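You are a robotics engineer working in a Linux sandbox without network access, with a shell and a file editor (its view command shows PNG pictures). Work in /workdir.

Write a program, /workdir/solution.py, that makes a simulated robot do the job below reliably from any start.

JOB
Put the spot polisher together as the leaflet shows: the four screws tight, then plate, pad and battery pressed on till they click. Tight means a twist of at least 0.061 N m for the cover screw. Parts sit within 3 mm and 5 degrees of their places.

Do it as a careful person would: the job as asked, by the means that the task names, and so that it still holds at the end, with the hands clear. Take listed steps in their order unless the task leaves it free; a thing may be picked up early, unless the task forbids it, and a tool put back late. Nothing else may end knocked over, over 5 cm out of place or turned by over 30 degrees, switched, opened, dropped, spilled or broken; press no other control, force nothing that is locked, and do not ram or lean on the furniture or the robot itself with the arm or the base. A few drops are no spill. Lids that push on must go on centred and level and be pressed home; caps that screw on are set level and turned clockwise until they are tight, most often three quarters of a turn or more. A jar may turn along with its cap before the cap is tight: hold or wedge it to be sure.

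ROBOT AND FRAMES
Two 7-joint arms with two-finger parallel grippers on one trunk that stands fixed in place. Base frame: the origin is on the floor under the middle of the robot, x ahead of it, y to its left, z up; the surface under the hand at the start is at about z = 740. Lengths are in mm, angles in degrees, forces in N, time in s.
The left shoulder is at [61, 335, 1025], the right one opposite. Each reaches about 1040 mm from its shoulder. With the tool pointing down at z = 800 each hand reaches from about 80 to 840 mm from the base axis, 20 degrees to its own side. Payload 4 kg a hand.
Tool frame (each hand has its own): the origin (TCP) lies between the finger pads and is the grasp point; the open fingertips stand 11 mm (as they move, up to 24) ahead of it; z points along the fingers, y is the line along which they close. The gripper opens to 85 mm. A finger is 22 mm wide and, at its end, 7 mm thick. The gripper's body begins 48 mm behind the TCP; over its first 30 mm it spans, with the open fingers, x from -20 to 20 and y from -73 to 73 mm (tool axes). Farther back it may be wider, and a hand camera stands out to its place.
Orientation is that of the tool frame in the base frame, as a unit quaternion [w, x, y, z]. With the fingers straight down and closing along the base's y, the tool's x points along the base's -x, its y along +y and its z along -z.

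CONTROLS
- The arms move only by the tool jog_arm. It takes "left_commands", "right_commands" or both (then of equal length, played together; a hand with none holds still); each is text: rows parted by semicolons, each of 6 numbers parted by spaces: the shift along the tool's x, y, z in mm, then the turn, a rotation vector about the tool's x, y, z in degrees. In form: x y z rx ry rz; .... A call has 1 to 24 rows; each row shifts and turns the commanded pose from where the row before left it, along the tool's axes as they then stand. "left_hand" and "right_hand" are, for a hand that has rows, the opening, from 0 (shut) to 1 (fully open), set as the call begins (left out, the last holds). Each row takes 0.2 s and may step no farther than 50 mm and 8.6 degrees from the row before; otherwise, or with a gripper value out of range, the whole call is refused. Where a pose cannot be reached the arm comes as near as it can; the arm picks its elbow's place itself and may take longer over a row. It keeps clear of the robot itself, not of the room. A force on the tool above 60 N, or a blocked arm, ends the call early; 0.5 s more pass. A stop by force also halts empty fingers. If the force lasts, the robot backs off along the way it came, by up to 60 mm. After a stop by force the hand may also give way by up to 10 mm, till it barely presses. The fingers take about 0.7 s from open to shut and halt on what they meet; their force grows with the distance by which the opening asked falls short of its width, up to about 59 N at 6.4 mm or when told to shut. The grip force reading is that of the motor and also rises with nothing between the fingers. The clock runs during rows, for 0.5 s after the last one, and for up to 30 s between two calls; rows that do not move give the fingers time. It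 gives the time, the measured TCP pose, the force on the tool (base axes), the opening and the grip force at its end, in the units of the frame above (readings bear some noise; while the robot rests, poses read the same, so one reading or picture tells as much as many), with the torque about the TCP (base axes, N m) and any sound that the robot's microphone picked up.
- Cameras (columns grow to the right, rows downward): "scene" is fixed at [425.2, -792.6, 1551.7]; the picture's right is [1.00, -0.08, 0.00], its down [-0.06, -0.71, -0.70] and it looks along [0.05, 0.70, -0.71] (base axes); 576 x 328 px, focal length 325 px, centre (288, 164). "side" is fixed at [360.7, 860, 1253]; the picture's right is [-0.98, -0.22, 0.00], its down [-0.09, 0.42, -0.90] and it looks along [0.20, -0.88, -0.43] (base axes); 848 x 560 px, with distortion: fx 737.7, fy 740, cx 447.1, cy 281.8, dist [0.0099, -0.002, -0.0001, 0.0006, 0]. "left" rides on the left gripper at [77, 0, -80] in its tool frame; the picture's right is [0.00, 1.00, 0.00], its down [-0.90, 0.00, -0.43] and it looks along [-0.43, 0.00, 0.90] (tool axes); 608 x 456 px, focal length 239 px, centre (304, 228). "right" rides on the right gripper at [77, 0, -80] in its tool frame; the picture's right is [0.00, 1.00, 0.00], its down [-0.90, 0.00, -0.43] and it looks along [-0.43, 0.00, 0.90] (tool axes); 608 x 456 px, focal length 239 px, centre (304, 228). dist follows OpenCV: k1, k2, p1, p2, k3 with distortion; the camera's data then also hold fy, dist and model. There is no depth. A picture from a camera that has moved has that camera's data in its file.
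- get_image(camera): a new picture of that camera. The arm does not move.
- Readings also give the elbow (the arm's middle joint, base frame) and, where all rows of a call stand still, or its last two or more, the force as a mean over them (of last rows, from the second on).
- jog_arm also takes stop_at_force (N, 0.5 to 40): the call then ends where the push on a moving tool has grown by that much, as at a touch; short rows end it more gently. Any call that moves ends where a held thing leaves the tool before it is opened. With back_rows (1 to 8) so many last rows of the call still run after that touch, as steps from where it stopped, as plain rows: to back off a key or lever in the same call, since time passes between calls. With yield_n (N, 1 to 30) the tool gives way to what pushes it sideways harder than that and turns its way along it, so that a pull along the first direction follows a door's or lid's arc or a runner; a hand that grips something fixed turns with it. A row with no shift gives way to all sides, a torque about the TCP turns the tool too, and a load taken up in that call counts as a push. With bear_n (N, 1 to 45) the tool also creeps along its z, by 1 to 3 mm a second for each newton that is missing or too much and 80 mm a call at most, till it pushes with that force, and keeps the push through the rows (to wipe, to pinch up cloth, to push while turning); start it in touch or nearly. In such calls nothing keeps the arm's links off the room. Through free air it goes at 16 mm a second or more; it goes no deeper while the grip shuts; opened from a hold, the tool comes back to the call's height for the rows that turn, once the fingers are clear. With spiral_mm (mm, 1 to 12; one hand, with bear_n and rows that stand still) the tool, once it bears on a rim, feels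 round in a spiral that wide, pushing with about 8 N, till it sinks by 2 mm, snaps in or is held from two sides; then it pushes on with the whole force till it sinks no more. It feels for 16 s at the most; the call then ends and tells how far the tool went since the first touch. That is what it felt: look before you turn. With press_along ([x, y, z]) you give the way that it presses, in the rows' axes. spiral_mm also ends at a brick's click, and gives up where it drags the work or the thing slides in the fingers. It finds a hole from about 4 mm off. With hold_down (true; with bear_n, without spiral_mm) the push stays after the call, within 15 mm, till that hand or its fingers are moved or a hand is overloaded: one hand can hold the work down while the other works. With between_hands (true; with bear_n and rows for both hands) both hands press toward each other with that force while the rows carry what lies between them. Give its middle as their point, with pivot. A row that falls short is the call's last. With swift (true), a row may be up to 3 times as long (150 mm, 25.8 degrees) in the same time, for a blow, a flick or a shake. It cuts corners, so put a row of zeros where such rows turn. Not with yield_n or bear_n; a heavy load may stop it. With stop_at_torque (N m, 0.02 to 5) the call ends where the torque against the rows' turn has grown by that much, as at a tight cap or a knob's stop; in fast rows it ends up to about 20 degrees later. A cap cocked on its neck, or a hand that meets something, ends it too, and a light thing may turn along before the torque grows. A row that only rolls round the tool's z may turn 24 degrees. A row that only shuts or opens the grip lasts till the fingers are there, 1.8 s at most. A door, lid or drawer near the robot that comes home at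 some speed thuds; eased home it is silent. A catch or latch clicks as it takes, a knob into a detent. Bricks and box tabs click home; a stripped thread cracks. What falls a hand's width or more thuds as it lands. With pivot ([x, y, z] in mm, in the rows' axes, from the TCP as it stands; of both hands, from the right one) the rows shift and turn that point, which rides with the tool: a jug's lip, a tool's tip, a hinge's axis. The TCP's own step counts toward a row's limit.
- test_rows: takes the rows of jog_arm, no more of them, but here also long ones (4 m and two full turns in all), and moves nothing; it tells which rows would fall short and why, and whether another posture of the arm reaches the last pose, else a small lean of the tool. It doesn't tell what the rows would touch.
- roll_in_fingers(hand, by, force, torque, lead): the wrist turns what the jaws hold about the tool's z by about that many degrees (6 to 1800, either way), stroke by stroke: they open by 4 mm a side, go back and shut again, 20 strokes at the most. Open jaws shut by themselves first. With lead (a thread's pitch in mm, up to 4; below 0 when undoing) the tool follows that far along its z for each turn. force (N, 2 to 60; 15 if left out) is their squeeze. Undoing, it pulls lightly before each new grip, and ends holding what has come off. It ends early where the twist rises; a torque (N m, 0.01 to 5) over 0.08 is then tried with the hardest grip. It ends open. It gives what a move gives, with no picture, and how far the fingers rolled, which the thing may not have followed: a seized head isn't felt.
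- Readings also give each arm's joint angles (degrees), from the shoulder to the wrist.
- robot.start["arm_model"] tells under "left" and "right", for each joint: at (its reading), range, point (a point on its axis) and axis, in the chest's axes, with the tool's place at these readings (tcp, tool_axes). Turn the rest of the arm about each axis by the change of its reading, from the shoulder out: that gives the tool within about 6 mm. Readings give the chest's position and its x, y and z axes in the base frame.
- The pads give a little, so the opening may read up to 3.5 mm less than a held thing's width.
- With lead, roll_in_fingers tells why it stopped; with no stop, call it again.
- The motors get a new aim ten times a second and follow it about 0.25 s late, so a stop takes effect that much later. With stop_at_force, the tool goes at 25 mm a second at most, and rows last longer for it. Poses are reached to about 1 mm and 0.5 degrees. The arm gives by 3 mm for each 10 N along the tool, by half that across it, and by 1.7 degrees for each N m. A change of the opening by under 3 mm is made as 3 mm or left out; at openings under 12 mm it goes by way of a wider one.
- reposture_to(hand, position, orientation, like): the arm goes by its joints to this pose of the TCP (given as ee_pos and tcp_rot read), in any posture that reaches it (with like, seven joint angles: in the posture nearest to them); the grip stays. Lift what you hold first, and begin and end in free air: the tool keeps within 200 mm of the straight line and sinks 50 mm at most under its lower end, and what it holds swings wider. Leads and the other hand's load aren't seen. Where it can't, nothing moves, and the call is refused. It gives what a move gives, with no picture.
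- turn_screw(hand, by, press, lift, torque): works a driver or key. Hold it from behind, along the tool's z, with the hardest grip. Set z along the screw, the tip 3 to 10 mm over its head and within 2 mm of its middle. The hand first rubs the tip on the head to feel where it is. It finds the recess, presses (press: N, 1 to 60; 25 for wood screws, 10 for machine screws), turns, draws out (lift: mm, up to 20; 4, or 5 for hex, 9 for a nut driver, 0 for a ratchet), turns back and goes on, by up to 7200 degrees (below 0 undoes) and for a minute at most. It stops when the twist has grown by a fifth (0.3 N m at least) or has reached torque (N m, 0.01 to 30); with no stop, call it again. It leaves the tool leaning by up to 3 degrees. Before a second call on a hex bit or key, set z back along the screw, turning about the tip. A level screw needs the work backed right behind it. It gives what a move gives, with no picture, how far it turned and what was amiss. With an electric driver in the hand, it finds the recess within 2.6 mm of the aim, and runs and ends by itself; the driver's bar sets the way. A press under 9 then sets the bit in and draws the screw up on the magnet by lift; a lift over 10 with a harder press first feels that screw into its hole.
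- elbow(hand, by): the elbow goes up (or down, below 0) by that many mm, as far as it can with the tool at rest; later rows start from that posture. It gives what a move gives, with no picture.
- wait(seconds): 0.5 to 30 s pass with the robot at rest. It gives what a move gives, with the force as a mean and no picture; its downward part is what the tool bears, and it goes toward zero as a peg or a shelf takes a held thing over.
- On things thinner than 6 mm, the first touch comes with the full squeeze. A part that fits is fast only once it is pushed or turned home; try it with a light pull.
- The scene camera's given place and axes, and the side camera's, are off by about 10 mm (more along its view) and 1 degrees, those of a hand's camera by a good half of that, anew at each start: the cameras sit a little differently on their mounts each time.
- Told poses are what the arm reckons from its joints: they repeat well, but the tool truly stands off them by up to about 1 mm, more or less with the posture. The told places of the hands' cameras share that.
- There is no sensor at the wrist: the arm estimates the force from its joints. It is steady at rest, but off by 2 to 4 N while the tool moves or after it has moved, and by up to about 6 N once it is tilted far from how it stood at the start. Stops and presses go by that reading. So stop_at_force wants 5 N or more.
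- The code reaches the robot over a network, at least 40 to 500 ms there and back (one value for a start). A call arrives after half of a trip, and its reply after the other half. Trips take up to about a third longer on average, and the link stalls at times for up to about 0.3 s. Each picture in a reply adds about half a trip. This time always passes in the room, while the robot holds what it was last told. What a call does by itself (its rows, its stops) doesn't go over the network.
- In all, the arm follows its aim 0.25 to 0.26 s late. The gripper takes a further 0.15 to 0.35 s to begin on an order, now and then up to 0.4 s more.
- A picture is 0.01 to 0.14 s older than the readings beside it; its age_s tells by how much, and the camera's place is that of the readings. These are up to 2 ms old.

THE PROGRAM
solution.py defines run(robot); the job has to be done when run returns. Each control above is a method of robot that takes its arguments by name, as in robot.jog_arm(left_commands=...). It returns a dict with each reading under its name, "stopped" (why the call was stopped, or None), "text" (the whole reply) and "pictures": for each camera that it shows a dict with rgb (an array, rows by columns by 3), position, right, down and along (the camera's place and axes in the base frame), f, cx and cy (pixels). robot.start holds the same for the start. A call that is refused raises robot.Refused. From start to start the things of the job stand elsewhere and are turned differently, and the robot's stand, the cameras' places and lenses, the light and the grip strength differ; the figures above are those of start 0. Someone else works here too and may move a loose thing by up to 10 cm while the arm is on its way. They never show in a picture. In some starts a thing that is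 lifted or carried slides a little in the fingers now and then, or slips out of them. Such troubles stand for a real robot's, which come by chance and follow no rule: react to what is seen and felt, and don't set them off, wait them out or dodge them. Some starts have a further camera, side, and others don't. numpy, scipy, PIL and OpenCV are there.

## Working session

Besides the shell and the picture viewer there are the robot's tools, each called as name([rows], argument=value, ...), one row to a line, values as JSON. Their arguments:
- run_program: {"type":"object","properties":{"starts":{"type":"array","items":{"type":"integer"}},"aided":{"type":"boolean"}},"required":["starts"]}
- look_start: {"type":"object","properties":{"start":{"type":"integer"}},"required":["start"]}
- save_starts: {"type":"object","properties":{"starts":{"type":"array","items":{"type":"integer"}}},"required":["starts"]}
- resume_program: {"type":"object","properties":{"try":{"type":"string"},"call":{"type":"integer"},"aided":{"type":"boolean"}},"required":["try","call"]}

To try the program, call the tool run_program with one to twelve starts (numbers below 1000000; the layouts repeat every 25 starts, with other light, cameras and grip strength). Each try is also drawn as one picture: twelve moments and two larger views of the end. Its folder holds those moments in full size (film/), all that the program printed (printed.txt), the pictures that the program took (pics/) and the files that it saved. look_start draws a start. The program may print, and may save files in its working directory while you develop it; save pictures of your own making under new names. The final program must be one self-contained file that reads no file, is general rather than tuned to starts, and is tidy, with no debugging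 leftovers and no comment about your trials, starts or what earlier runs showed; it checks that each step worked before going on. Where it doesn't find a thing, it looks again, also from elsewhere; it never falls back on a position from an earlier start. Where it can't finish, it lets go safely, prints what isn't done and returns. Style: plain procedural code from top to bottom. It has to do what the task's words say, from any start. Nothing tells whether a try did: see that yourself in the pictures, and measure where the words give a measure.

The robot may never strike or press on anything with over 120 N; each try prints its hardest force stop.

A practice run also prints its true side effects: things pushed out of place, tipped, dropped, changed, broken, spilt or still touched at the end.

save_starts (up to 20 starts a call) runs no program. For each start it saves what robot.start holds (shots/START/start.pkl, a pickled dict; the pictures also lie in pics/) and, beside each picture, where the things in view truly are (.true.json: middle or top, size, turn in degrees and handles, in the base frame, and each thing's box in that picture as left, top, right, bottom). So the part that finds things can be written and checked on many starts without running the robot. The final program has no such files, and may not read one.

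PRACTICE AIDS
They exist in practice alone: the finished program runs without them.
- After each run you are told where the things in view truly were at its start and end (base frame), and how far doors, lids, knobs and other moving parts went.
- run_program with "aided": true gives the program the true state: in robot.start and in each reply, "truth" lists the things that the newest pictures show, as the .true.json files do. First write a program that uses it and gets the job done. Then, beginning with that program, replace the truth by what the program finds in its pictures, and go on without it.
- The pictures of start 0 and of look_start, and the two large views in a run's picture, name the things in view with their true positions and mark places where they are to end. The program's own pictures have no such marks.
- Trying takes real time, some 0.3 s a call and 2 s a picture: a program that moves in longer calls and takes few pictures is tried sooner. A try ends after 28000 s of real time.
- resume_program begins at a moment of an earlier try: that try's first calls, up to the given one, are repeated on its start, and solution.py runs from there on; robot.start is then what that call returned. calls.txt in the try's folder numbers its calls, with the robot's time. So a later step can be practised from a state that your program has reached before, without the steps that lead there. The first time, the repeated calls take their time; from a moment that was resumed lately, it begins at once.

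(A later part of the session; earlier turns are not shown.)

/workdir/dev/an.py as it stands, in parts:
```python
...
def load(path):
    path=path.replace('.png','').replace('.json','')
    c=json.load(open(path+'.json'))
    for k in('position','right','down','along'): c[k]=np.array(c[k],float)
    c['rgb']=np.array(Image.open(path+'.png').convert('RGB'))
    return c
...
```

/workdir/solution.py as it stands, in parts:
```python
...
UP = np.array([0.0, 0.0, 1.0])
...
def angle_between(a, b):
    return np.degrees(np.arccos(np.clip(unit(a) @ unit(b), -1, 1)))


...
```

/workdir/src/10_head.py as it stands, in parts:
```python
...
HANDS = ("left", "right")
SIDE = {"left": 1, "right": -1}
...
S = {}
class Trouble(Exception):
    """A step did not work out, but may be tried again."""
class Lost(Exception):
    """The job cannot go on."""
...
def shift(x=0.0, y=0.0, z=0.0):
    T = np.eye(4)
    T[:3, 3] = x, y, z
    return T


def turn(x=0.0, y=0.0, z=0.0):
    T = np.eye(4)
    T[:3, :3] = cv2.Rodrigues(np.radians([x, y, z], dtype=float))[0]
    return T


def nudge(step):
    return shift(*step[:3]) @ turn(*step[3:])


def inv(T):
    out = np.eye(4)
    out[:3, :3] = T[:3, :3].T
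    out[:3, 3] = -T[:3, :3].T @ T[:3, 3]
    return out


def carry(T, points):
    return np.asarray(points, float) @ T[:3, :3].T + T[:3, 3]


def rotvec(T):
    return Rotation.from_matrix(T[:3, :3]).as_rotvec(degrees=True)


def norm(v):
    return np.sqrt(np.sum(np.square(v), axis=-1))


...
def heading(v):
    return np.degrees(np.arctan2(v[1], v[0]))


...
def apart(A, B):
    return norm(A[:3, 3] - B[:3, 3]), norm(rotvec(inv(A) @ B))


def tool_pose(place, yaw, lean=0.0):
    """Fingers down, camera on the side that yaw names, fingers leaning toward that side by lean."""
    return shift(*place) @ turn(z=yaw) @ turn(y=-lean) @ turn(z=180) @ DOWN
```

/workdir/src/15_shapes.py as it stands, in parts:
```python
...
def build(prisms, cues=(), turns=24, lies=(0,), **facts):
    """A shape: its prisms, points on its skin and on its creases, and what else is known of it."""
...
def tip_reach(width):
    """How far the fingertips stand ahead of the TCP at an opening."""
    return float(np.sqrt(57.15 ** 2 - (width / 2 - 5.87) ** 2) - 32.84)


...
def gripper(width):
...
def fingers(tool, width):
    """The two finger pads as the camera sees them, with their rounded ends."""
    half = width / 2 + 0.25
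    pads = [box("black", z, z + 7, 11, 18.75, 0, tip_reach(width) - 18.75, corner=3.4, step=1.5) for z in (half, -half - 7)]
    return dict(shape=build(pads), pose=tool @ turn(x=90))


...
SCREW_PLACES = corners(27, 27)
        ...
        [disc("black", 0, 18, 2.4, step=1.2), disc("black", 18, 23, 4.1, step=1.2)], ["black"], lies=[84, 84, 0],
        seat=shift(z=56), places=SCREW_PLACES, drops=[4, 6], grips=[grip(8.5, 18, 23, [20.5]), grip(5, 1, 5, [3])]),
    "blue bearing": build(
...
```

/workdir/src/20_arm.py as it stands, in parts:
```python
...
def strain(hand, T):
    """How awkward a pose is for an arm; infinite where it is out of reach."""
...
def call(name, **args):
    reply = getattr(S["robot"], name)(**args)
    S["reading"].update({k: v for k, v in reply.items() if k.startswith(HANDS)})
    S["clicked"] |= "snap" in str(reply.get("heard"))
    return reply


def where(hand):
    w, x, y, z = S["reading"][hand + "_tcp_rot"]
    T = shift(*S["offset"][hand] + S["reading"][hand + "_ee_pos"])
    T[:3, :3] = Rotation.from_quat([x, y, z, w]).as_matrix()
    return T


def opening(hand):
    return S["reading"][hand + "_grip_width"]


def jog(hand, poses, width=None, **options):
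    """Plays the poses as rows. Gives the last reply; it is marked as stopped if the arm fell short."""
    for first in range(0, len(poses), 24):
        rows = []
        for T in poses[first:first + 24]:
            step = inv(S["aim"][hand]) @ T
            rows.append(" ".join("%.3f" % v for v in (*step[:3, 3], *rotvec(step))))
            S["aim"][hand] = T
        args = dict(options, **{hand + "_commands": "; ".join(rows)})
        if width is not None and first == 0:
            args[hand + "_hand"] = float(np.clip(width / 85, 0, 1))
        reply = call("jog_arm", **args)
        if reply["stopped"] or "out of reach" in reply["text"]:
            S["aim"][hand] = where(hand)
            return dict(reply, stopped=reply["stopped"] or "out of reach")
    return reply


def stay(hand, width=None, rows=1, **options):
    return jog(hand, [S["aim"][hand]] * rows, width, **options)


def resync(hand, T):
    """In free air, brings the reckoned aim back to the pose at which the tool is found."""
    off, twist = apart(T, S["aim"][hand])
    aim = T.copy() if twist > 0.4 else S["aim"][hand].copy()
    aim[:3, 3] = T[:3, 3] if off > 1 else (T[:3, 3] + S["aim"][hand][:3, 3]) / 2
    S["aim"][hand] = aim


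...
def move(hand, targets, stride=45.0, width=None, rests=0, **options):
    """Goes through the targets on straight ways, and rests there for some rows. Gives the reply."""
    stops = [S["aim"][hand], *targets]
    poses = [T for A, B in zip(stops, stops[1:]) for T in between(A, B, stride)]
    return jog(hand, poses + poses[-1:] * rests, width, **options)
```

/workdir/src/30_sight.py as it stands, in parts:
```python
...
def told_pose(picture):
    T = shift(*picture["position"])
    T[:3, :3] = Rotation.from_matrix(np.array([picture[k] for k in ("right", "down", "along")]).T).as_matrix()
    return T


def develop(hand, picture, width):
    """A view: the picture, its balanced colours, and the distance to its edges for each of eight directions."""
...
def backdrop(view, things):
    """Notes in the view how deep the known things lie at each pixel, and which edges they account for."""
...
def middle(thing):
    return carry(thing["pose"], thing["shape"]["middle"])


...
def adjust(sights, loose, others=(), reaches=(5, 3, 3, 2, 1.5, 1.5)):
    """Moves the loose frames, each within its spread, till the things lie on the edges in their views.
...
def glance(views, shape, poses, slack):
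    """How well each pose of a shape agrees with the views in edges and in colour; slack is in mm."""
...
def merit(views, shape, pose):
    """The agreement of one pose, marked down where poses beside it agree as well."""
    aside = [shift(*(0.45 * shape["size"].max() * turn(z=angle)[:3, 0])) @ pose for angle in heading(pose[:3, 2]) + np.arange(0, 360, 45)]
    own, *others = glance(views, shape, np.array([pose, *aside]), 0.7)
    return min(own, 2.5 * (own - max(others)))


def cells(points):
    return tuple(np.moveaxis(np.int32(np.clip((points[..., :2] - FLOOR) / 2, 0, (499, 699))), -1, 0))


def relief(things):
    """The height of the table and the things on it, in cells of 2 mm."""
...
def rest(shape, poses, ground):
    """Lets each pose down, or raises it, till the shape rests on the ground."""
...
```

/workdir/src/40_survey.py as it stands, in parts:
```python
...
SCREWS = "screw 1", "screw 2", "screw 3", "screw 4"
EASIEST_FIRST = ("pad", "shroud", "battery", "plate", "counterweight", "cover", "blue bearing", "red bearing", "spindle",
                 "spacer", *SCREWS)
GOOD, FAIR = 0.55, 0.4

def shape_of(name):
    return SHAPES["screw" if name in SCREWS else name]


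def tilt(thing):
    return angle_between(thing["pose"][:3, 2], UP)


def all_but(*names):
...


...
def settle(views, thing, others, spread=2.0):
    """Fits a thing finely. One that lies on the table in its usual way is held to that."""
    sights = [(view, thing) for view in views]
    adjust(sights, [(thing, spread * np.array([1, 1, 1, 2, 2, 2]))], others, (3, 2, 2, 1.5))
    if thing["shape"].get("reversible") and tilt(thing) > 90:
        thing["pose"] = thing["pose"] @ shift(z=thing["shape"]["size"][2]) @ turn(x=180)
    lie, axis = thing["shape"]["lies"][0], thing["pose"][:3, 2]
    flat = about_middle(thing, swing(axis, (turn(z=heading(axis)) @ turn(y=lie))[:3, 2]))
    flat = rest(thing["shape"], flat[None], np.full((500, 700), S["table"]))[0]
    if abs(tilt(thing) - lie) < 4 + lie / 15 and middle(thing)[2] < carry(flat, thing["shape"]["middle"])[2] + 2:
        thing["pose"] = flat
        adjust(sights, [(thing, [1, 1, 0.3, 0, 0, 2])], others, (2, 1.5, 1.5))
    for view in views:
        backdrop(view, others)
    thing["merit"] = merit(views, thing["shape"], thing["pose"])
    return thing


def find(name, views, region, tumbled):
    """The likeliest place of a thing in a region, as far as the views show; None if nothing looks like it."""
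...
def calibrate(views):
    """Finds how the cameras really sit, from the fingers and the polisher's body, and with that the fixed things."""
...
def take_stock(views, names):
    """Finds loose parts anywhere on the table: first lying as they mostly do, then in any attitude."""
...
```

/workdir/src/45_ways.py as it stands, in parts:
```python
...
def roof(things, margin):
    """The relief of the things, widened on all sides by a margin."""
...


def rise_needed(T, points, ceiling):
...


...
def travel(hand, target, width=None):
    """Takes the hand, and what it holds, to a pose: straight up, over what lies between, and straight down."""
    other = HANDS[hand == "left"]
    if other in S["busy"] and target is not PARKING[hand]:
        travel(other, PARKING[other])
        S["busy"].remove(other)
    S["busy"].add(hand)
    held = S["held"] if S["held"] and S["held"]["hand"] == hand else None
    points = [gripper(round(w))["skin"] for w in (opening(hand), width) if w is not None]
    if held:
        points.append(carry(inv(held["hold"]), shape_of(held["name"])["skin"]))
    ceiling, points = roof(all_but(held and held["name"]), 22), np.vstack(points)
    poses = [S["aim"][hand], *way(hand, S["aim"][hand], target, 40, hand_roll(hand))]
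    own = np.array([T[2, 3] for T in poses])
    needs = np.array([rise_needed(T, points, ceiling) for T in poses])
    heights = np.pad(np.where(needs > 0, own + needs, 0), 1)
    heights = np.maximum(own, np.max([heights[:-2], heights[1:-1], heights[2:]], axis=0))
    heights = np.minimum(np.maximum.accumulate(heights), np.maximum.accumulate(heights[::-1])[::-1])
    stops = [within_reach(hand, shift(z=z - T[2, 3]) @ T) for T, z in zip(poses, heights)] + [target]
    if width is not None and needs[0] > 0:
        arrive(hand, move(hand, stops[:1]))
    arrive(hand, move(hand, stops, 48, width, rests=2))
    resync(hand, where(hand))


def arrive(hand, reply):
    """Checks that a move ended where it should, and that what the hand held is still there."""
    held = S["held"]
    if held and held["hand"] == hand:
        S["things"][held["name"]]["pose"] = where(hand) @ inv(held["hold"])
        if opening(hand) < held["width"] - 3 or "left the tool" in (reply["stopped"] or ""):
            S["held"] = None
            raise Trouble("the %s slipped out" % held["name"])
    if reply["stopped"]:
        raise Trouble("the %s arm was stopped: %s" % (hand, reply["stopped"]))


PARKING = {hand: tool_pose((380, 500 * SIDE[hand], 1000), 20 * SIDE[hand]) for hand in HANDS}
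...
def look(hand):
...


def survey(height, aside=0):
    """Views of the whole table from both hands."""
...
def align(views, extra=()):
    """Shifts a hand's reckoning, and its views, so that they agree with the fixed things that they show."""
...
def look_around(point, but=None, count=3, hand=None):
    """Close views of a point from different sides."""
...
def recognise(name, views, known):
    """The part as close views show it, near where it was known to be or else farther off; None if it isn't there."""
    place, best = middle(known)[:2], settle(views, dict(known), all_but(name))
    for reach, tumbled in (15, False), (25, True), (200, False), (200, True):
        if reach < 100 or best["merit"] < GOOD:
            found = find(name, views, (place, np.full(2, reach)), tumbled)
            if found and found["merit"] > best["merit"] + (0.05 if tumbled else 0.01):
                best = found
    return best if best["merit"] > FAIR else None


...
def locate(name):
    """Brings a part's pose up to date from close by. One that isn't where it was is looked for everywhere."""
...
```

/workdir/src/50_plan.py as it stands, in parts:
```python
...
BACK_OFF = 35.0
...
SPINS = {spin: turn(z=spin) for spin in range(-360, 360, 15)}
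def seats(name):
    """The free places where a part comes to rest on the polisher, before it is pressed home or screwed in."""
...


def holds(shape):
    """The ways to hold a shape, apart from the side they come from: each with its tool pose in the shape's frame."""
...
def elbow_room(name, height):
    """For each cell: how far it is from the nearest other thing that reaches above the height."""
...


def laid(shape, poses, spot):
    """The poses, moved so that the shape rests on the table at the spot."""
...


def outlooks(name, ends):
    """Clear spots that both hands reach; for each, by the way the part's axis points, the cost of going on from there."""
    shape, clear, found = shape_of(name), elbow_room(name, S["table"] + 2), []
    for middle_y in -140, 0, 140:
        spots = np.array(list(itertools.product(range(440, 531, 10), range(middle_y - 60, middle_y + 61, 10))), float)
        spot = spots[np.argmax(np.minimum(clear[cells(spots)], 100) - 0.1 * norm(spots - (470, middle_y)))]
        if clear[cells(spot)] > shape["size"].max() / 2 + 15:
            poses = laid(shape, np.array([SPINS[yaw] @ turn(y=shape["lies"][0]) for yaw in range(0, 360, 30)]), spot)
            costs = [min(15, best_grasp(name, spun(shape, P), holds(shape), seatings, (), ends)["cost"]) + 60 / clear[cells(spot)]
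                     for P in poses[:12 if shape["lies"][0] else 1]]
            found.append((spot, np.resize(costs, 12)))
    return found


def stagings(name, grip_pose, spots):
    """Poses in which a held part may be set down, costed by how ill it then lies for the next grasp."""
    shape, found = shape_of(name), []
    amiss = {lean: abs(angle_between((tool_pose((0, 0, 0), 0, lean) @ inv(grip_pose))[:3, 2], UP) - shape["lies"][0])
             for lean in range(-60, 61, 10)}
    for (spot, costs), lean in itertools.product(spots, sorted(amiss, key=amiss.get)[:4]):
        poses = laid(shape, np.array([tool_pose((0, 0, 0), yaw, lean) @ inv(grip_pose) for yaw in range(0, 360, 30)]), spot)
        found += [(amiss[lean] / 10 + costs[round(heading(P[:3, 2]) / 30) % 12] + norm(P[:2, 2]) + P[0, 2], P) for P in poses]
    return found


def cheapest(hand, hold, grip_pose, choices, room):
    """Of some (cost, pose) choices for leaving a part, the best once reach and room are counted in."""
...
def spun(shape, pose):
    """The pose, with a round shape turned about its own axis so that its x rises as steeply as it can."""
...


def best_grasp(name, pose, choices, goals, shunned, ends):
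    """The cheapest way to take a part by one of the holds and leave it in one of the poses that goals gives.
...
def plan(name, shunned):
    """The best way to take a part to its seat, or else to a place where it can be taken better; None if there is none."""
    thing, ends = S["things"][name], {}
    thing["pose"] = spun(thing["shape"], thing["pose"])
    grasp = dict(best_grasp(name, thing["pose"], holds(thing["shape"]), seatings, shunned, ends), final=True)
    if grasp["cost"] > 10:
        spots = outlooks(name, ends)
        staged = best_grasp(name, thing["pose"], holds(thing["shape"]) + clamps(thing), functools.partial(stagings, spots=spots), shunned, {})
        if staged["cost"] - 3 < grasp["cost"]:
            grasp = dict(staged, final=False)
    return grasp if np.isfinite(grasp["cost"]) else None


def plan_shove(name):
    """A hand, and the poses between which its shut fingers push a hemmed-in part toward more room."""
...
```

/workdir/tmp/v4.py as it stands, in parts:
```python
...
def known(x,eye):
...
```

```bash
cd /workdir; cat /tmp/bash_jobs.1000/6ba73bceddff/stdout | tail -14; cat > src/60_work.py <<'E'


# ---------------------------------------------------------------- taking and placing

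def withdraw(hand, width=None):
    """Opens the fingers if asked, and backs the hand out along them."""
    if width is not None:
        S["held"] = None
        stay(hand, width)
    move(hand, [S["aim"][hand] @ shift(z=-BACK_OFF)], 12, rests=2)
    resync(hand, where(hand))


def take(grasp):
    name, hand = grasp["name"], grasp["hand"]
    thing = S["things"][name]
    travel(hand, thing["pose"] @ grasp["hold"] @ shift(z=-BACK_OFF), grasp["opening"])
    view = look(hand)
    align([view])
    adjust([(view, thing)], [(thing, [0.8, 0.8, 0.2, 0.2, 0.2, 1.5])], all_but(name), (3, 2, 1.5))
    backdrop(view, all_but(name))
    if merit([view], thing["shape"], thing["pose"]) < POOR:
        raise Trouble("the %s is no longer where it was" % name)
    T = thing["pose"] @ grasp["hold"]
    move(hand, [T @ shift(z=-20), T], 10, rests=2, stop_at_force=TOUCH)
    short = carry(inv(T), S["aim"][hand][:3, 3])
    if norm(short) > 2:
        withdraw(hand)
        raise Trouble("the fingers met something on their way to the %s" % name)
    stay(hand, thing["shape"].get("soft", 0))
    if not (opening(hand) > 3 if "rough" in grasp else -3.5 < opening(hand) - grasp["width"] < 2):
        withdraw(hand, grasp["opening"])
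        raise Trouble("the fingers did not close on the %s as they should" % name)
    S["held"] = dict(hand=hand, name=name, hold=grasp["hold"] @ shift(short[0], 0, short[2]), width=opening(hand))
    arrive(hand, move(hand, [shift(z=25) @ S["aim"][hand]], 8, rests=1))
    resync(hand, where(hand))


def hover(goal):
    """Brings the held part over its goal, just clear of what is there. Gives the height."""
    hand, name, hold = (S["held"][key] for key in ("hand", "name", "hold"))
    points = np.vstack([gripper(round(opening(hand)))["skin"], carry(inv(hold), shape_of(name)["skin"])])
    rise = max(12.0, rise_needed(goal @ hold, points, roof(all_but(name), 8)) - 3)
    travel(hand, shift(z=rise) @ goal @ hold)
    return rise


def check_hold():
    """Finds from a picture how the hand stands to the polisher, and how the part sits in the fingers."""
    hand, name, hold = (S["held"][key] for key in ("hand", "name", "hold"))
    shape, others, view = shape_of(name), all_but(name), look(hand)
    align([view], [dict(shape=shape, pose=view["tool"] @ inv(hold))])
    if "soft" in shape:
        return
    backdrop(view, others)
    pinch = view["tool"] @ shift(z=tip_reach(opening(hand)) - 5)
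    slides = np.array([nudge(step) for step in S["rng"].normal(size=(1500, 6)) * (2.5, 0, 2.5, 0, 7, 0)])
    slides = pinch @ slides @ inv(pinch) @ view["tool"] @ inv(hold)
    fits = []
    for pose in view["tool"] @ inv(hold), slides[np.argmax(glance([view], shape, slides, 0.7))]:
        thing = dict(shape=shape, pose=pose, grip=pinch)
        adjust([(view, thing)], [(thing, [0.8, 0.3, 0.8, 0.5, 2, 2])], others, (3, 2, 1.5, 1.5))
        fits.append((glance([view], shape, thing["pose"][None], 0.4)[0] - 0.12 * len(fits), thing["pose"]))
    agreement, pose = max(fits, key=lambda fit: fit[0])
    S["held"]["hold"] = inv(pose) @ view["tool"]
    if agreement < POOR:
        raise Trouble("the %s does not sit in the fingers as it should" % name)


def lower(goal, rise, further):
    """Lowers the held part to its goal till it touches. Gives how far above the goal it stays."""
    hand, T = S["held"]["hand"], goal @ S["held"]["hold"]
    move(hand, [shift(z=rise - 5) @ T, shift(z=-further) @ T], 10, rests=2, stop_at_force=TOUCH)
    return where(hand)[2, 3] - T[2, 3]


def insert(grasp):
    """Puts the held part on its seat, feeling for it if it catches."""
    name, hand, goal = grasp["name"], grasp["hand"], grasp["goal"]
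    for _ in range(3):
        rise = hover(goal)
        check_hold()
        T = goal @ S["held"]["hold"]
        if not np.isfinite(strain(hand, T)) or apart(T, goal @ grasp["hold"])[1] > 15:
            break
        high = lower(goal, rise, 0 if "drops" in shape_of(name) else 2)
        if high > 1.3:
            stay(hand, rows=3, bear_n=8, spiral_mm=3, press_along=(-T[2, :3]).tolist())
            high = where(hand)[2, 3] - T[2, 3]
        if high < 1.3:
            S["things"][name]["pose"] = min(seats(name), key=lambda P: apart(P, goal)[0])[:3, 3:] * np.eye(4)[3] + goal[:3] * (1, 1, 1, 0)
            return
        arrive(hand, move(hand, [shift(z=rise) @ T], 10, rests=2))
        resync(hand, where(hand))
    raise Trouble("the %s does not go onto its seat" % name)


def set_down(goal, width):
    hand, name = S["held"]["hand"], S["held"]["name"]
    lower(goal, hover(goal), 1)
    S["things"][name]["pose"] = goal
    withdraw(hand, width)


def unload():
    """Puts down, at a clear spot, a part that could not be seated."""
    if S["held"]:
        hand, name, hold, width = (S["held"][key] for key in ("hand", "name", "hold", "width"))
        span = max(width, shape_of(name)["grips"][0]["width"] * ("soft" in shape_of(name)))
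        choices = stagings(name, hold, [(spot, np.zeros(12)) for spot in free_spots(name)])
        choices = [(cost + rise, shift(z=rise) @ P) for cost, P in choices for rise in (0, 2, 6)]
        end = cheapest(hand, dict(span=span, width=width), hold, choices, (all_but(name), roof(all_but(name), 8)))
        if not np.isfinite(end["cost"]):
            raise Lost("there is nowhere to put the %s down" % name)
        set_down(end["goal"], end["release"])


def shove(name):
    hand, start, end = plan_shove(name)
    travel(hand, shift(z=25) @ start, 0)
    if not move(hand, [start], 10, stop_at_force=TOUCH)["stopped"]:
        move(hand, [end], 10, stop_at_force=TOUCH)
    move(hand, [shift(z=30) @ S["aim"][hand]], 10, rests=2)
    resync(hand, where(hand))


# ---------------------------------------------------------------- the steps of the job

def seated(name):
    """Whether a part was seen on its seat. If so, its pose is set to that."""
    thing, shape = S["things"][name], shape_of(name)
    for P in seats(name):
        P = min((P @ turn(z=360 * k / shape["turns"]) for k in range(shape["turns"])), key=lambda Q: apart(Q, thing["pose"])[1])
        across = norm((middle(thing) - carry(P, shape["middle"]))[:2])
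        above = carry(thing["pose"], shape["skin"])[:, 2].max() - P[2, 3] - shape["size"][2]
        sinks = shape.get("click", 0) + shape.get("thread", 0)
        if across < 2.2 and -2 - sinks < above < 1.8 and tilt(thing) < 6 and (shape["turns"] > 1 or apart(P, thing["pose"])[1] < 3.5):
            thing["pose"] = P
            return True
    return False


def mount(name, shunned):
    """Looks at a part and, unless it is seated, does the next thing that brings it there."""
    locate(name)
    if seated(name):
        return True
    grasp = plan(name, shunned)
    if not grasp:
        shove(name)
        return False
    shunned.append((grasp["hand"], S["things"][name]["pose"] @ grasp["hold"]))
    S["clicked"] = False
    take(grasp)
    if grasp["final"]:
        insert(grasp)
        withdraw(grasp["hand"], grasp["release"])
    else:
        shunned.clear()
        set_down(grasp["goal"], grasp["release"])
    return False


def twirl(name, strokes):
    """Turns a screw clockwise by its head, a third of a turn at a stroke, till the fingers slide on it."""
    place = S["things"][name]["pose"][:3, 3].copy()
    place[2] = S["things"]["cover"]["pose"][2, 3] + 6.7 + tip_reach(8)
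    inward, arcs = heading(S["things"]["body"]["pose"][:3, 3] - place), []
    for hand, (facing, side) in itertools.product(HANDS, ((0, -6), (180, 6))):
        arc = [tool_pose(place, inward + facing + angle) @ shift(x=side) for angle in range(60, -61, -20)]
        arcs.append((max(strain(hand, T) for T in arc) - 0.3 * (hand in S["busy"]), hand, arc))
    _, hand, arc = min(arcs, key=lambda choice: choice[0])
    travel(hand, shift(z=25) @ arc[3], 14)
    align([look(hand)])
    reply = move(hand, [shift(z=15) @ arc[3], arc[3]], 10, stop_at_force=TOUCH)
    if reply["stopped"] and where(hand)[2, 3] > place[2] + 1.5:
        withdraw(hand)
        raise Trouble("the fingers met something on their way to %s" % name)
    jog(hand, arc[2::-1], swift=True)
    for _ in range(strokes):
        jog(hand, [S["aim"][hand], *arc[1:]], 0, swift=True)
        gripped = opening(hand) > 6
        if jog(hand, [S["aim"][hand], *arc[-2::-1]], 13, swift=True)["stopped"] or not gripped:
            withdraw(hand, 13)
            raise Trouble("the fingers lost the head of %s" % name)
        if apart(where(hand), S["aim"][hand])[0] > 1.2:
            resync(hand, where(hand))
            move(hand, arc[:1])
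    withdraw(hand)


def thread_left(name):
    """How far a screw's head still stands above the cover."""
    thing, others = S["things"][name], all_but(name)
    views = look_around(carry(thing["pose"], (0, 0, 23)), name)
    for view in views:
        backdrop(view, others)
    home = thing["pose"].copy()
    home[2, 3] = S["things"]["body"]["pose"][2, 3] + thing["shape"]["seat"][2, 3] - thing["shape"]["thread"]
    poses = np.array([shift(z=rise) @ home for rise in np.arange(-0.5, 8, 0.5)])
    thing["pose"] = poses[np.argmax(glance(views, thing["shape"], poses, 0.5))]
    adjust([(view, thing) for view in views], [(thing, [0.3, 0.3, 1, 0, 0, 0])], others, (2, 1.5, 1.5))
    return thing["pose"][2, 3] - home[2, 3]


def tighten(name, heights):
    """Runs a screw down. It is tight once it was seen at the cover and the fingers have slid on it since."""
    heights.append(thread_left(name) if heights else shape_of(name)["thread"])
    twirl(name, round(max(heights[-1], 0) / ADVANCE) + (1 if heights[-1] > 1 else 5))
    return heights[-1] <= 1


def press(name, shunned):
    """Presses a seated part down with the fingertips, harder and harder, till it clicks."""
    if S["clicked"]:
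        return mount(name, shunned) and S["clicked"]
    if shunned and not mount(name, shunned):
        return False
    thing = S["things"][name]
    width, top = thing["shape"]["press"]
    place = carry(thing["pose"], (0, 0, top + tip_reach(width)))
    hand, T = min(((hand, tool_pose(place, yaw)) for hand in HANDS for yaw in range(-90, 91, 30)), key=lambda choice: strain(*choice))
    travel(hand, shift(z=20) @ T, width)
    align([look(hand)])
    zero = np.array(move(hand, [shift(z=4) @ T], rests=3)[hand + "_mean force"])
    trail = [S["aim"][hand], shift(z=-2) @ T]
    while not S["clicked"] and len(trail) < 30:
        reply = jog(hand, trail[-1:] * 3)
        force, astray = np.array(reply[hand + "_mean force"]) - zero, (inv(shift(*place)) @ where(hand))[:3, 3]
        if reply["stopped"] or force[2] > HARDEST:
            break
        trail.append(shift(*0.12 * force[:2] - 0.6 * astray[:2], -3 if force[2] < HARDEST - 10 else -1.5) @ trail[-1])
    move(hand, [*trail[-2::-2], shift(z=25) @ T], rests=2)
    resync(hand, where(hand))
    shunned.append((hand, T))
    return False


def persist(step, name, tries):
    """Repeats a step till it has checked out."""
    notes = []
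    for _ in range(tries):
        try:
            unload()
            if step(name, notes):
                return
        except Trouble as trouble:
            print("%s; trying again" % trouble)
    raise Lost("the work on the %s does not check out" % name)


def look_over(_, views):
    views += survey(950 - 3 * len(views) % 40, 5 * len(views) % 50)
    S["things"].clear()
    calibrate(S["first views"] + views)
    take_stock(S["first views"] + views, EASIEST_FIRST)
    return True


def begin(robot):
    S.clear()
    S.update(robot=robot, reading=dict(robot.start), things={}, table=740.0, rng=np.random.default_rng(0), clicked=False, held=None,
             busy=set(HANDS), offset={hand: np.zeros(3) for hand in HANDS}, lens={hand: dict(pose=np.eye(4)) for hand in HANDS},
             shoulder={hand: np.array([61.0, 335.0 * SIDE[hand], 1025.0]) for hand in HANDS})
    pictures = robot.start["pictures"]
    S["aim"] = {hand: where(hand) for hand in HANDS}
    S["bias"] = {hand: (told_pose(pictures[hand]) @ inv(MOUNT) - where(hand))[:3, 3] for hand in HANDS}
    S["first views"] = [develop(hand, pictures[hand], opening(hand)) for hand in HANDS]


def finish():
    """Leaves nothing in the fingers and both hands clear of the work."""
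    for _ in range(3):
        try:
            unload()
            for hand in HANDS:
                travel(hand, PARKING[hand], 85)
            return
        except (Trouble, Lost) as trouble:
            print(trouble)


STEPS = [(look_over, "table", 3), *((mount, name, 14) for name in ("red bearing", "spindle", "cover", *SCREWS)),
         *((tighten, name, 6) for name in SCREWS),
         *((mount, name, 14) for name in ("blue bearing", "spacer", "counterweight", "shroud")),
         *((step, name, tries) for name in ("plate", "pad", "battery") for step, tries in ((mount, 14), (press, 8)))]


def run(robot):
    begin(robot)
    for number, step in enumerate(STEPS):
        try:
            persist(*step)
        except Lost as reason:
            print("Stopped: %s. Not done: %s." % (reason, ", ".join("%s %s" % (s.__name__, name) for s, name, _ in STEPS[number:])))
            break
    else:
        print("The spot polisher is assembled.")
    finish()
E
python3 - <<'E'
p='/workdir/src/60_work.py'; s=open(p).read()
s=s.replace('''            S["things"][name]["pose"] = min(seats(name), key=lambda P: apart(P, goal)[0])[:3, 3:] * np.eye(4)[3] + goal[:3] * (1, 1, 1, 0)
''','''            S["things"][name]["pose"] = shift(z=seats(name)[0][2, 3] - goal[2, 3]) @ goal
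''')
s=s.replace('''# ---------------------------------------------------------------- taking and placing
''','''# ---------------------------------------------------------------- taking and placing

TOUCH, HARDEST = 9.0, 52.0
ADVANCE = 0.8 / 3

''')
open(p,'w').write(s)
p='/workdir/src/40_survey.py'; s=open(p).read()
s=s.replace('GOOD, FAIR = 0.55, 0.4','GOOD, FAIR, POOR = 0.55, 0.4, 0.2')
open(p,'w').write(s)
p='/workdir/src/15_shapes.py'; s=open(p).read()
s=s.replace('places=SCREW_PLACES,','places=SCREW_PLACES, thread=5,')
open(p,'w').write(s)
p='/workdir/src/50_plan.py'; s=open(p).read()
a=s.index('def outlooks('); b=s.index('def stagings(')
s=s[:a]+'''def free_spots(name):
    """Clear spots on the table that both hands reach, the roomiest first."""
    clear, found = elbow_room(name, S["table"] + 2), []
    for y in -140, 0, 140:
        spots = np.array(list(itertools.product(range(440, 531, 10), range(y - 60, y + 61, 10))), float)
        found.append(spots[np.argmax(np.minimum(clear[cells(spots)], 100) - 0.1 * norm(spots - (470, y)))])
    found.sort(key=lambda spot: -clear[cells(spot)])
    return found[:1] + [spot for spot in found[1:] if clear[cells(spot)] > shape_of(name)["size"].max() / 2 + 30]


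def outlook(name, spot, ends):
    """For each way in which a part's axis may point at the spot: the cost of taking it from there to its seat."""
    shape = shape_of(name)
    poses = laid(shape, np.array([SPINS[yaw] @ turn(y=shape["lies"][0]) for yaw in range(0, 360, 30)]), spot)
    poses = poses[:12 if shape["lies"][0] else 1]
    return np.resize([min(15, best_grasp(name, spun(shape, P), holds(shape), seatings, (), ends)["cost"]) for P in poses], 12)


'''+s[b:]
s=s.replace("        spots = outlooks(name, ends)\n","        spots = [(spot, outlook(name, spot, ends) + 0.3 * k) for k, spot in enumerate(free_spots(name))]\n")
s=s.replace('if staged["cost"] - 3 < grasp["cost"]','if staged["cost"] - 2 < grasp["cost"]')
open(p,'w').write(s)
p='/workdir/src/20_arm.py'; s=open(p).read()
s=s.replace('''    reply = getattr(S["robot"], name)(**args)
''','''    try:
        reply = getattr(S["robot"], name)(**args)
    except S["robot"].Refused as refusal:
        raise Trouble("a move was refused: %s" % refusal)
''')
s=s.replace('''        rows = []
        for T in poses[first:first + 24]:
            step = inv(S["aim"][hand]) @ T
            rows.append(" ".join("%.3f" % v for v in (*step[:3, 3], *rotvec(step))))
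            S["aim"][hand] = T
        args = dict(options, **{hand + "_commands": "; ".join(rows)})
''','''        stops = [S["aim"][hand], *poses[first:first + 24]]
        steps = [inv(A) @ B for A, B in zip(stops, stops[1:])]
        args = {hand + "_commands": "; ".join(" ".join("%.3f" % v for v in (*T[:3, 3], *rotvec(T))) for T in steps), **options}
''')
s=s.replace('''        reply = call("jog_arm", **args)
''','''        reply = call("jog_arm", **args)
        S["aim"][hand] = stops[-1]
''')
open(p,'w').write(s)
p='/workdir/src/45_ways.py'; s=open(p).read()
s=s.replace('''    ceiling, points = roof(all_but(held and held["name"]), 22), np.vstack(points)
''','''    ceiling, points = roof(all_but(held and held["name"]), 22), np.vstack(points)
    if norm((target - S["aim"][hand])[:2, 3]) > 25:
        ceiling = np.maximum(ceiling, S["table"] + (35 if held else 80))
''')
s=s.replace('''        S["things"][held["name"]]["pose"] = where(hand) @ inv(held["hold"])
        if opening(hand) < held["width"] - 3 or "left the tool" in (reply["stopped"] or ""):
            S["held"] = None
''','''        thing = S["things"][held["name"]]
        thing["pose"] = where(hand) @ inv(held["hold"])
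        if opening(hand) < min(0.45 * held["width"], held["width"] - 3) or S["reading"][hand + "_grip_force"] < 2:
            thing["pose"] = rest(thing["shape"], thing["pose"][None], relief(all_but(held["name"])))[0]
            S["held"] = None
''')
s=s.replace('''    place, best = middle(known)[:2], settle(views, dict(known), all_but(name))
''','''    for view in views:
        backdrop(view, all_but(name))
    raised = np.array([shift(z=rise) @ known["pose"] for rise in np.arange(0, 26, 1.5)])
    starts = raised[sorted({0, np.argmax(glance(views, known["shape"], raised, 1))})]
    best = max((settle(views, dict(known, pose=pose), all_but(name)) for pose in starts), key=lambda thing: thing["merit"])
    place = middle(known)[:2]
''')
open(p,'w').write(s)
E
cat runs/015_start0/calls.txt | head -12; sed -n 1,30p dev/exp_survey.py
```

```text
  screw 3 [ 884. -173.  743.] t84: r STAGE w8 pitch110 lean26 x-5 d2 o28/20 c15.1 28s
  screw 4 [ 671. -343.  743.] t84: r STAGE w8 pitch-90 lean6 x0 d2 o28/20 c12.0 31s
008_start18
  red bearing [772. 197. 746.] t0: l STAGE w19 pitch10 lean10 x-0 d3 o39/31 c8.4 40s
  screw 1 [ 759. -141.  743.] t84: r STAGE w8 pitch90 lean6 x0 d2 o28/20 c12.6 29s
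  screw 2 [ 522. -237.  743.] t84: r STAGE w8 pitch-80 lean4 x-0 d2 o28/20 c11.8 36s
  screw 3 [ 521. -163.  743.] t84: r STAGE w8 pitch80 lean4 x0 d2 o28/20 c12.1 42s
  screw 4 [ 443. -217.  743.] t84: r STAGE w8 pitch-80 lean4 x-0 d2 o28/20 c12.2 42s
008_start20
  screw 1 [732.  57. 743.] t84: l STAGE w8 pitch90 lean6 x0 d2 o28/20 c12.9 32s
  screw 4 [ 516. -138.  743.] t84: l STAGE w5 pitch70 lean14 x25 d8 o25/17 c15.0 28s
008_start22
  red bearing [761. 133. 746.] t0: l STAGE w19 pitch10 lean10 x-0 d3 o39/31 c8.5 41s
  screw 2 [ 811. -273.  744.] t84: r CLAMP w24 pitch-10 lean20 x-9 d4 o44/36 c14.9 27s
1 5.5 s jog_arm
2 6.6 s jog_arm
3 12.1 s jog_arm
4 13.2 s jog_arm
5 16.9 s jog_arm
6 18.4 s jog_arm
7 19.9 s jog_arm
8 21.2 s jog_arm
9 24.7 s jog_arm
10 28.1 s jog_arm
11 30.4 s jog_arm
12 31.7 s jog_arm

import pickle
def log(*a): print(*a,file=open('log.txt','a'))
def run(robot):
    S.update(robot=robot,reading=dict(robot.start),shoulder={h:np.array([61,335.*SIDE[h],1025]) for h in HANDS})
    S['aim']={h:where(h) for h in HANDS}
    out=[]
    def keep(h,p,truth):
        out.append(dict(hand=h,pic={k:(v if k!='rgb' else cv2.imencode('.png',v)[1]) for k,v in p.items()},tool=where(h),width=opening(h),truth=truth))
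    for h in HANDS: keep(h,robot.start['pictures'][h],robot.start.get('truth'))
    def go(h,T):
        ok=move(h,[T]); log(h,T[:3,3].round(),ok,np.round(posture(h,where(h))),S['reading'][h+'_joint angles'],S['reading']['clock'] if 0 else '')
    go('right',tool_pose((400,-420,1000),-20))
    for h in HANDS:
        s=SIDE[h]
        for x,y,yaw,lean in [(490,330,0,0),(670,330,0,22),(670,50,0,25),(490,60,-60,0)][::s]:
            go(h,tool_pose((x,s*y,970),s*yaw,lean))
            r=robot.get_image(camera=h); keep(h,r['pictures'][h],r.get('truth'))
        if h=='left': go(h,tool_pose((380,500,1000),20))
    pickle.dump(out,open('survey.pkl','wb'))
    T={t['name']:t for t in robot.start['truth']}
    key=np.array(T['tee hex key']['centre']); red=T['small red bearing']['centre']
    out.clear()
    def look(h,P,yaw,lean,dist):
        R=tool_pose((0,0,0),yaw,lean)[:3,:3]; p=np.array(P)-R@[-.43,0,.9]*dist-R@[77,0,-80]
        q=where(h)[:3,3]
        move(h,[S['aim'][h]+shift(0,0,max(0,900-q[2]))-np.eye(4),tool_pose((p[0],p[1],max(900,p[2])),yaw,lean)]); go(h,tool_pose(p,yaw,lean))
        r=robot.get_image(camera=h); keep(h,r['pictures'][h],r.get('truth'))
    if red[0] in (522,759):
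        P=[t['centre'] for t in robot.start['truth'] if t['name']=='cover screw' and t['tilt']<10][0]
```

```bash
cd /workdir; ls runs/015_start0/pics | head -5; grep -n get_image runs/015_start0/calls.txt | head -3; df -h . | tail -1
cat > dev/log.py <<'E'


# ================================================================ development logging
import pickle, os, time, traceback
np.set_printoptions(precision=1, suppress=True, linewidth=200)
D = dict(n=0, clock=0, truth=[], t0=time.time(), views=[], last={})
TRUE = {'red bearing': 'small red bearing', 'spindle': 'spindle gear', 'cover': 'gear cover', 'blue bearing': 'large blue bearing', 'spacer': 'spindle spacer',
        'counterweight': 'brass counterweight', 'shroud': 'head shroud', 'plate': 'backing plate', 'pad': 'spot pad', 'battery': 'slim battery pack'}
def log(*a): print('%4d %4.0f %4.0f' % (D['n'], D['clock'], time.time() - D['t0']), *a, file=open('log.txt', 'a'))
class Proxy:
    def __init__(self, robot): self.robot, self.start, self.Refused = robot, robot.start, robot.Refused
    def __getattr__(self, name):
        def f(**args):
            r = getattr(self.robot, name)(**args); D['n'] += 1; D['clock'] = r.get('clock', D['clock']); D['last'] = r
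            if r.get('truth') is not None and name == 'get_image': D['truth'] = r['truth']
            if r.get('heard'): log('      heard', r['heard'])
            if r.get('stopped') and 'stop_at_force' not in args: log('      STOP', r['stopped'][:150])
            if 'out of reach' in r['text']: log('      REACH', r['text'][:200])
            if 'spiral_mm' in args: log('      spiral:', [l for l in r['text'].split('\n') if not l.startswith(('left', 'right', 'chest', 'clock', 'truth'))][:3])
            return r
        return f
def box_middle(thing):
    p = carry(thing['pose'], thing['shape']['skin']); return (p.min(0) + p.max(0)) / 2
def versus(name, thing):
    c = box_middle(thing); T = [t for t in D['truth'] if t['name'] == TRUE.get(name, 'cover screw')]
    s = '%s tilt %.1f hd %.0f yaw %.1f' % (c, tilt(thing), heading(thing['pose'][:3, 2]), heading(thing['pose'][:3, 0]))
    if T:
        t = min(T, key=lambda t: norm(np.array(t['centre']) - c)); s += ' | err %s true tilt %s yaw %s' % (c - t['centre'], t['tilt'], t['yaw'])
    return s
def after(fn):
    def deco(hook):
        old = globals()[fn]
        def new(*a, **k):
            t = time.time(); r = old(*a, **k); D['dt'] = time.time() - t; hook(r, *a, **k); return r
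        new.__name__ = fn; globals()[fn] = new
        for i, s in enumerate(STEPS):
            if s[0] is old: STEPS[i] = (new, *s[1:])
    return deco
def state():
    return dict({k: S[k] for k in ('table', 'clicked', 'held', 'busy', 'offset', 'lens', 'aim', 'bias', 'reading')},
                things={k: t['pose'] for k, t in S['things'].items()}, call=D['n'])
@after('look')
def _(v, hand): pickle.dump(dict(state(), hand=hand, width=v['width'], pose=v['pose'], tool=v['tool'], f=v['f'], centre=v['centre'], truth=D['truth']), open('v%04d.pkl' % D['n'], 'wb'))
@after('take_stock')
def _(r, views, names):
    log('stock', 'table %.1f' % S['table'], 'H', S['things']['body']['pose'][:3, 3], 'missing', [n for n in names if n not in S['things']],
        ' '.join('%.2f' % S['things'][n]['merit'] for n in names if n in S['things']), '%.0fs' % D['dt'])
@after('recognise')
def _(r, name, views, known): log('  seen', name, '%d views' % len(views), r and 'merit %.2f %s' % (r['merit'], versus(name, r)), '%.0fs' % D['dt'])
@after('seated')
def _(r, name): r and log('  SEATED', name)
@after('plan')
def _(p, name, shunned):
    if not p: return log('  no plan')
    x = S['things'][name]; G = p['hold']; c = carry(inv(G), [0, 0, 20.5] if name in SCREWS else x['shape']['middle'])
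    log('  plan %s%s w%.0f pitch%.0f lean%.0f x%.1f d%.1f o%.0f/%.0f c%.1f' % (p['hand'], '' if p['final'] else ' CLAMP' if 'rough' in p else ' STAGE', p['width'], np.degrees(np.arctan2(G[2, 0], -G[2, 2])),
        angle_between((x['pose'] @ G)[:3, 2], -UP), c[0], tip_reach(p['width']) - c[2], p['opening'], p['release'], p['cost']), p['goal'][:3, 3], '%.0fs' % D['dt'])
@after('merit')
def _(r, *a): D['merit'] = r
@after('glance')
def _(r, *a): D['glance'] = D.get('glance', [])[-1:] + [r.max() if len(r) else 0]
@after('take')
def _(r, g): log('  took merit %.2f' % D['merit'], 'w', opening(g['hand']), 'g', S['reading'][g['hand'] + '_grip_force'], 'short', (inv(g['hold']) @ S['held']['hold'])[:3, 3], 'offset', S['offset'][g['hand']])
_check_hold = check_hold
def check_hold():
    old = S['held']['hold']
    try: _check_hold()
    finally:
        h = S['held']; d = inv(h['hold']) @ old; x = dict(shape=shape_of(h['name']), pose=S['aim'][h['hand']] @ inv(h['hold'])); m = carry(inv(old), x['shape']['middle'])
        log('  hold', np.round(D['glance'], 2).tolist(), 'slid', carry(d, m) - m, rotvec(d), 'w', opening(h['hand']), 'g', S['reading'][h['hand'] + '_grip_force'], 'offset', S['offset'][h['hand']], versus(h['name'], x))
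@after('lower')
def _(r, goal, rise, further):
    h = S['held']['hand']; log('  lower from %.0f high %.1f' % (rise, r), (where(h) - goal @ S['held']['hold'])[:2, 3], 'F', D['last'][h + '_force'], (D['last']['stopped'] or '')[:50])
@after('thread_left')
def _(r, name): log('  thread left %.2f' % r, versus(name, S['things'][name]))
@after('twirl')
def _(r, name, n): log('  twirled', n)
@after('jog')
def _(r, hand, poses, *a, **k):
    if any(f.name == 'press' for f in traceback.extract_stack()[-4:-2]):
        log('    press aim', S['aim'][hand][:3, 3], 'at', where(hand)[:3, 3], 'F', r.get(hand + '_mean force'))
def print(*a, **k):
    import builtins
    if 'file' not in k: log('!!', *a)
    builtins.print(*a, **k)
_persist = persist
def persist(step, name, tries):
    log('==', step.__name__, name); pickle.dump(dict(state(), left=len(STEPS) - [s[:2] for s in STEPS].index((step, name))), open('s%04d.pkl' % D['n'], 'wb'))
    _persist(step, name, tries)
_run, _begin = run, begin
def begin(robot):
    if not RESUME: return _begin(robot)
    d = pickle.load(open('/workdir/runs/' + RESUME, 'rb'))
    S.update(d, robot=robot, rng=np.random.default_rng(0), shoulder={h: np.array([61.0, 335.0 * SIDE[h], 1025.0]) for h in HANDS},
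             things={k: dict(shape=shape_of(k), pose=p) for k, p in d['things'].items()})
    D['n'] = d['call']; del STEPS[:-d['left']]
    if UNTIL: del STEPS[[s[1] for s in STEPS].index(UNTIL):]
def run(robot):
    if UNTIL and not RESUME: del STEPS[[s[1] for s in STEPS].index(UNTIL):]
    try: _run(Proxy(robot))
    except Exception: log(traceback.format_exc()); raise
E
cat > dev/build.py <<'E'
# usage: build.py [final] | [resume=RUN/sNNNN.pkl] [until=NAME] [extra dev files]
import sys,glob
a=dict(x.split('=') for x in sys.argv[1:] if '=' in x)
parts=sorted(glob.glob('/workdir/src/*.py'))+([] if 'final' in sys.argv else ['/workdir/dev/log.py'])+['/workdir/'+x for x in sys.argv[1:] if x.endswith('.py')]
s=''.join(open(p).read() for p in parts)
if 'final' not in sys.argv: s+='\nRESUME,UNTIL=%r,%r\n'%(a.get('resume'),a.get('until'))
compile(s,'solution.py','exec'); open('/workdir/solution.py','w').write(s)
E
python3 dev/build.py "until=screw 2"; python3 -m pyflakes solution.py 2>/dev/null | head
```

```text
000_left.json
000_left.png
000_right.json
000_right.png
000_scene.json
13:13 31.9 s get_image
23:23 55.1 s get_image
33:33 78.8 s get_image
/dev/vda        252G  2.4G   79G   3% /
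```

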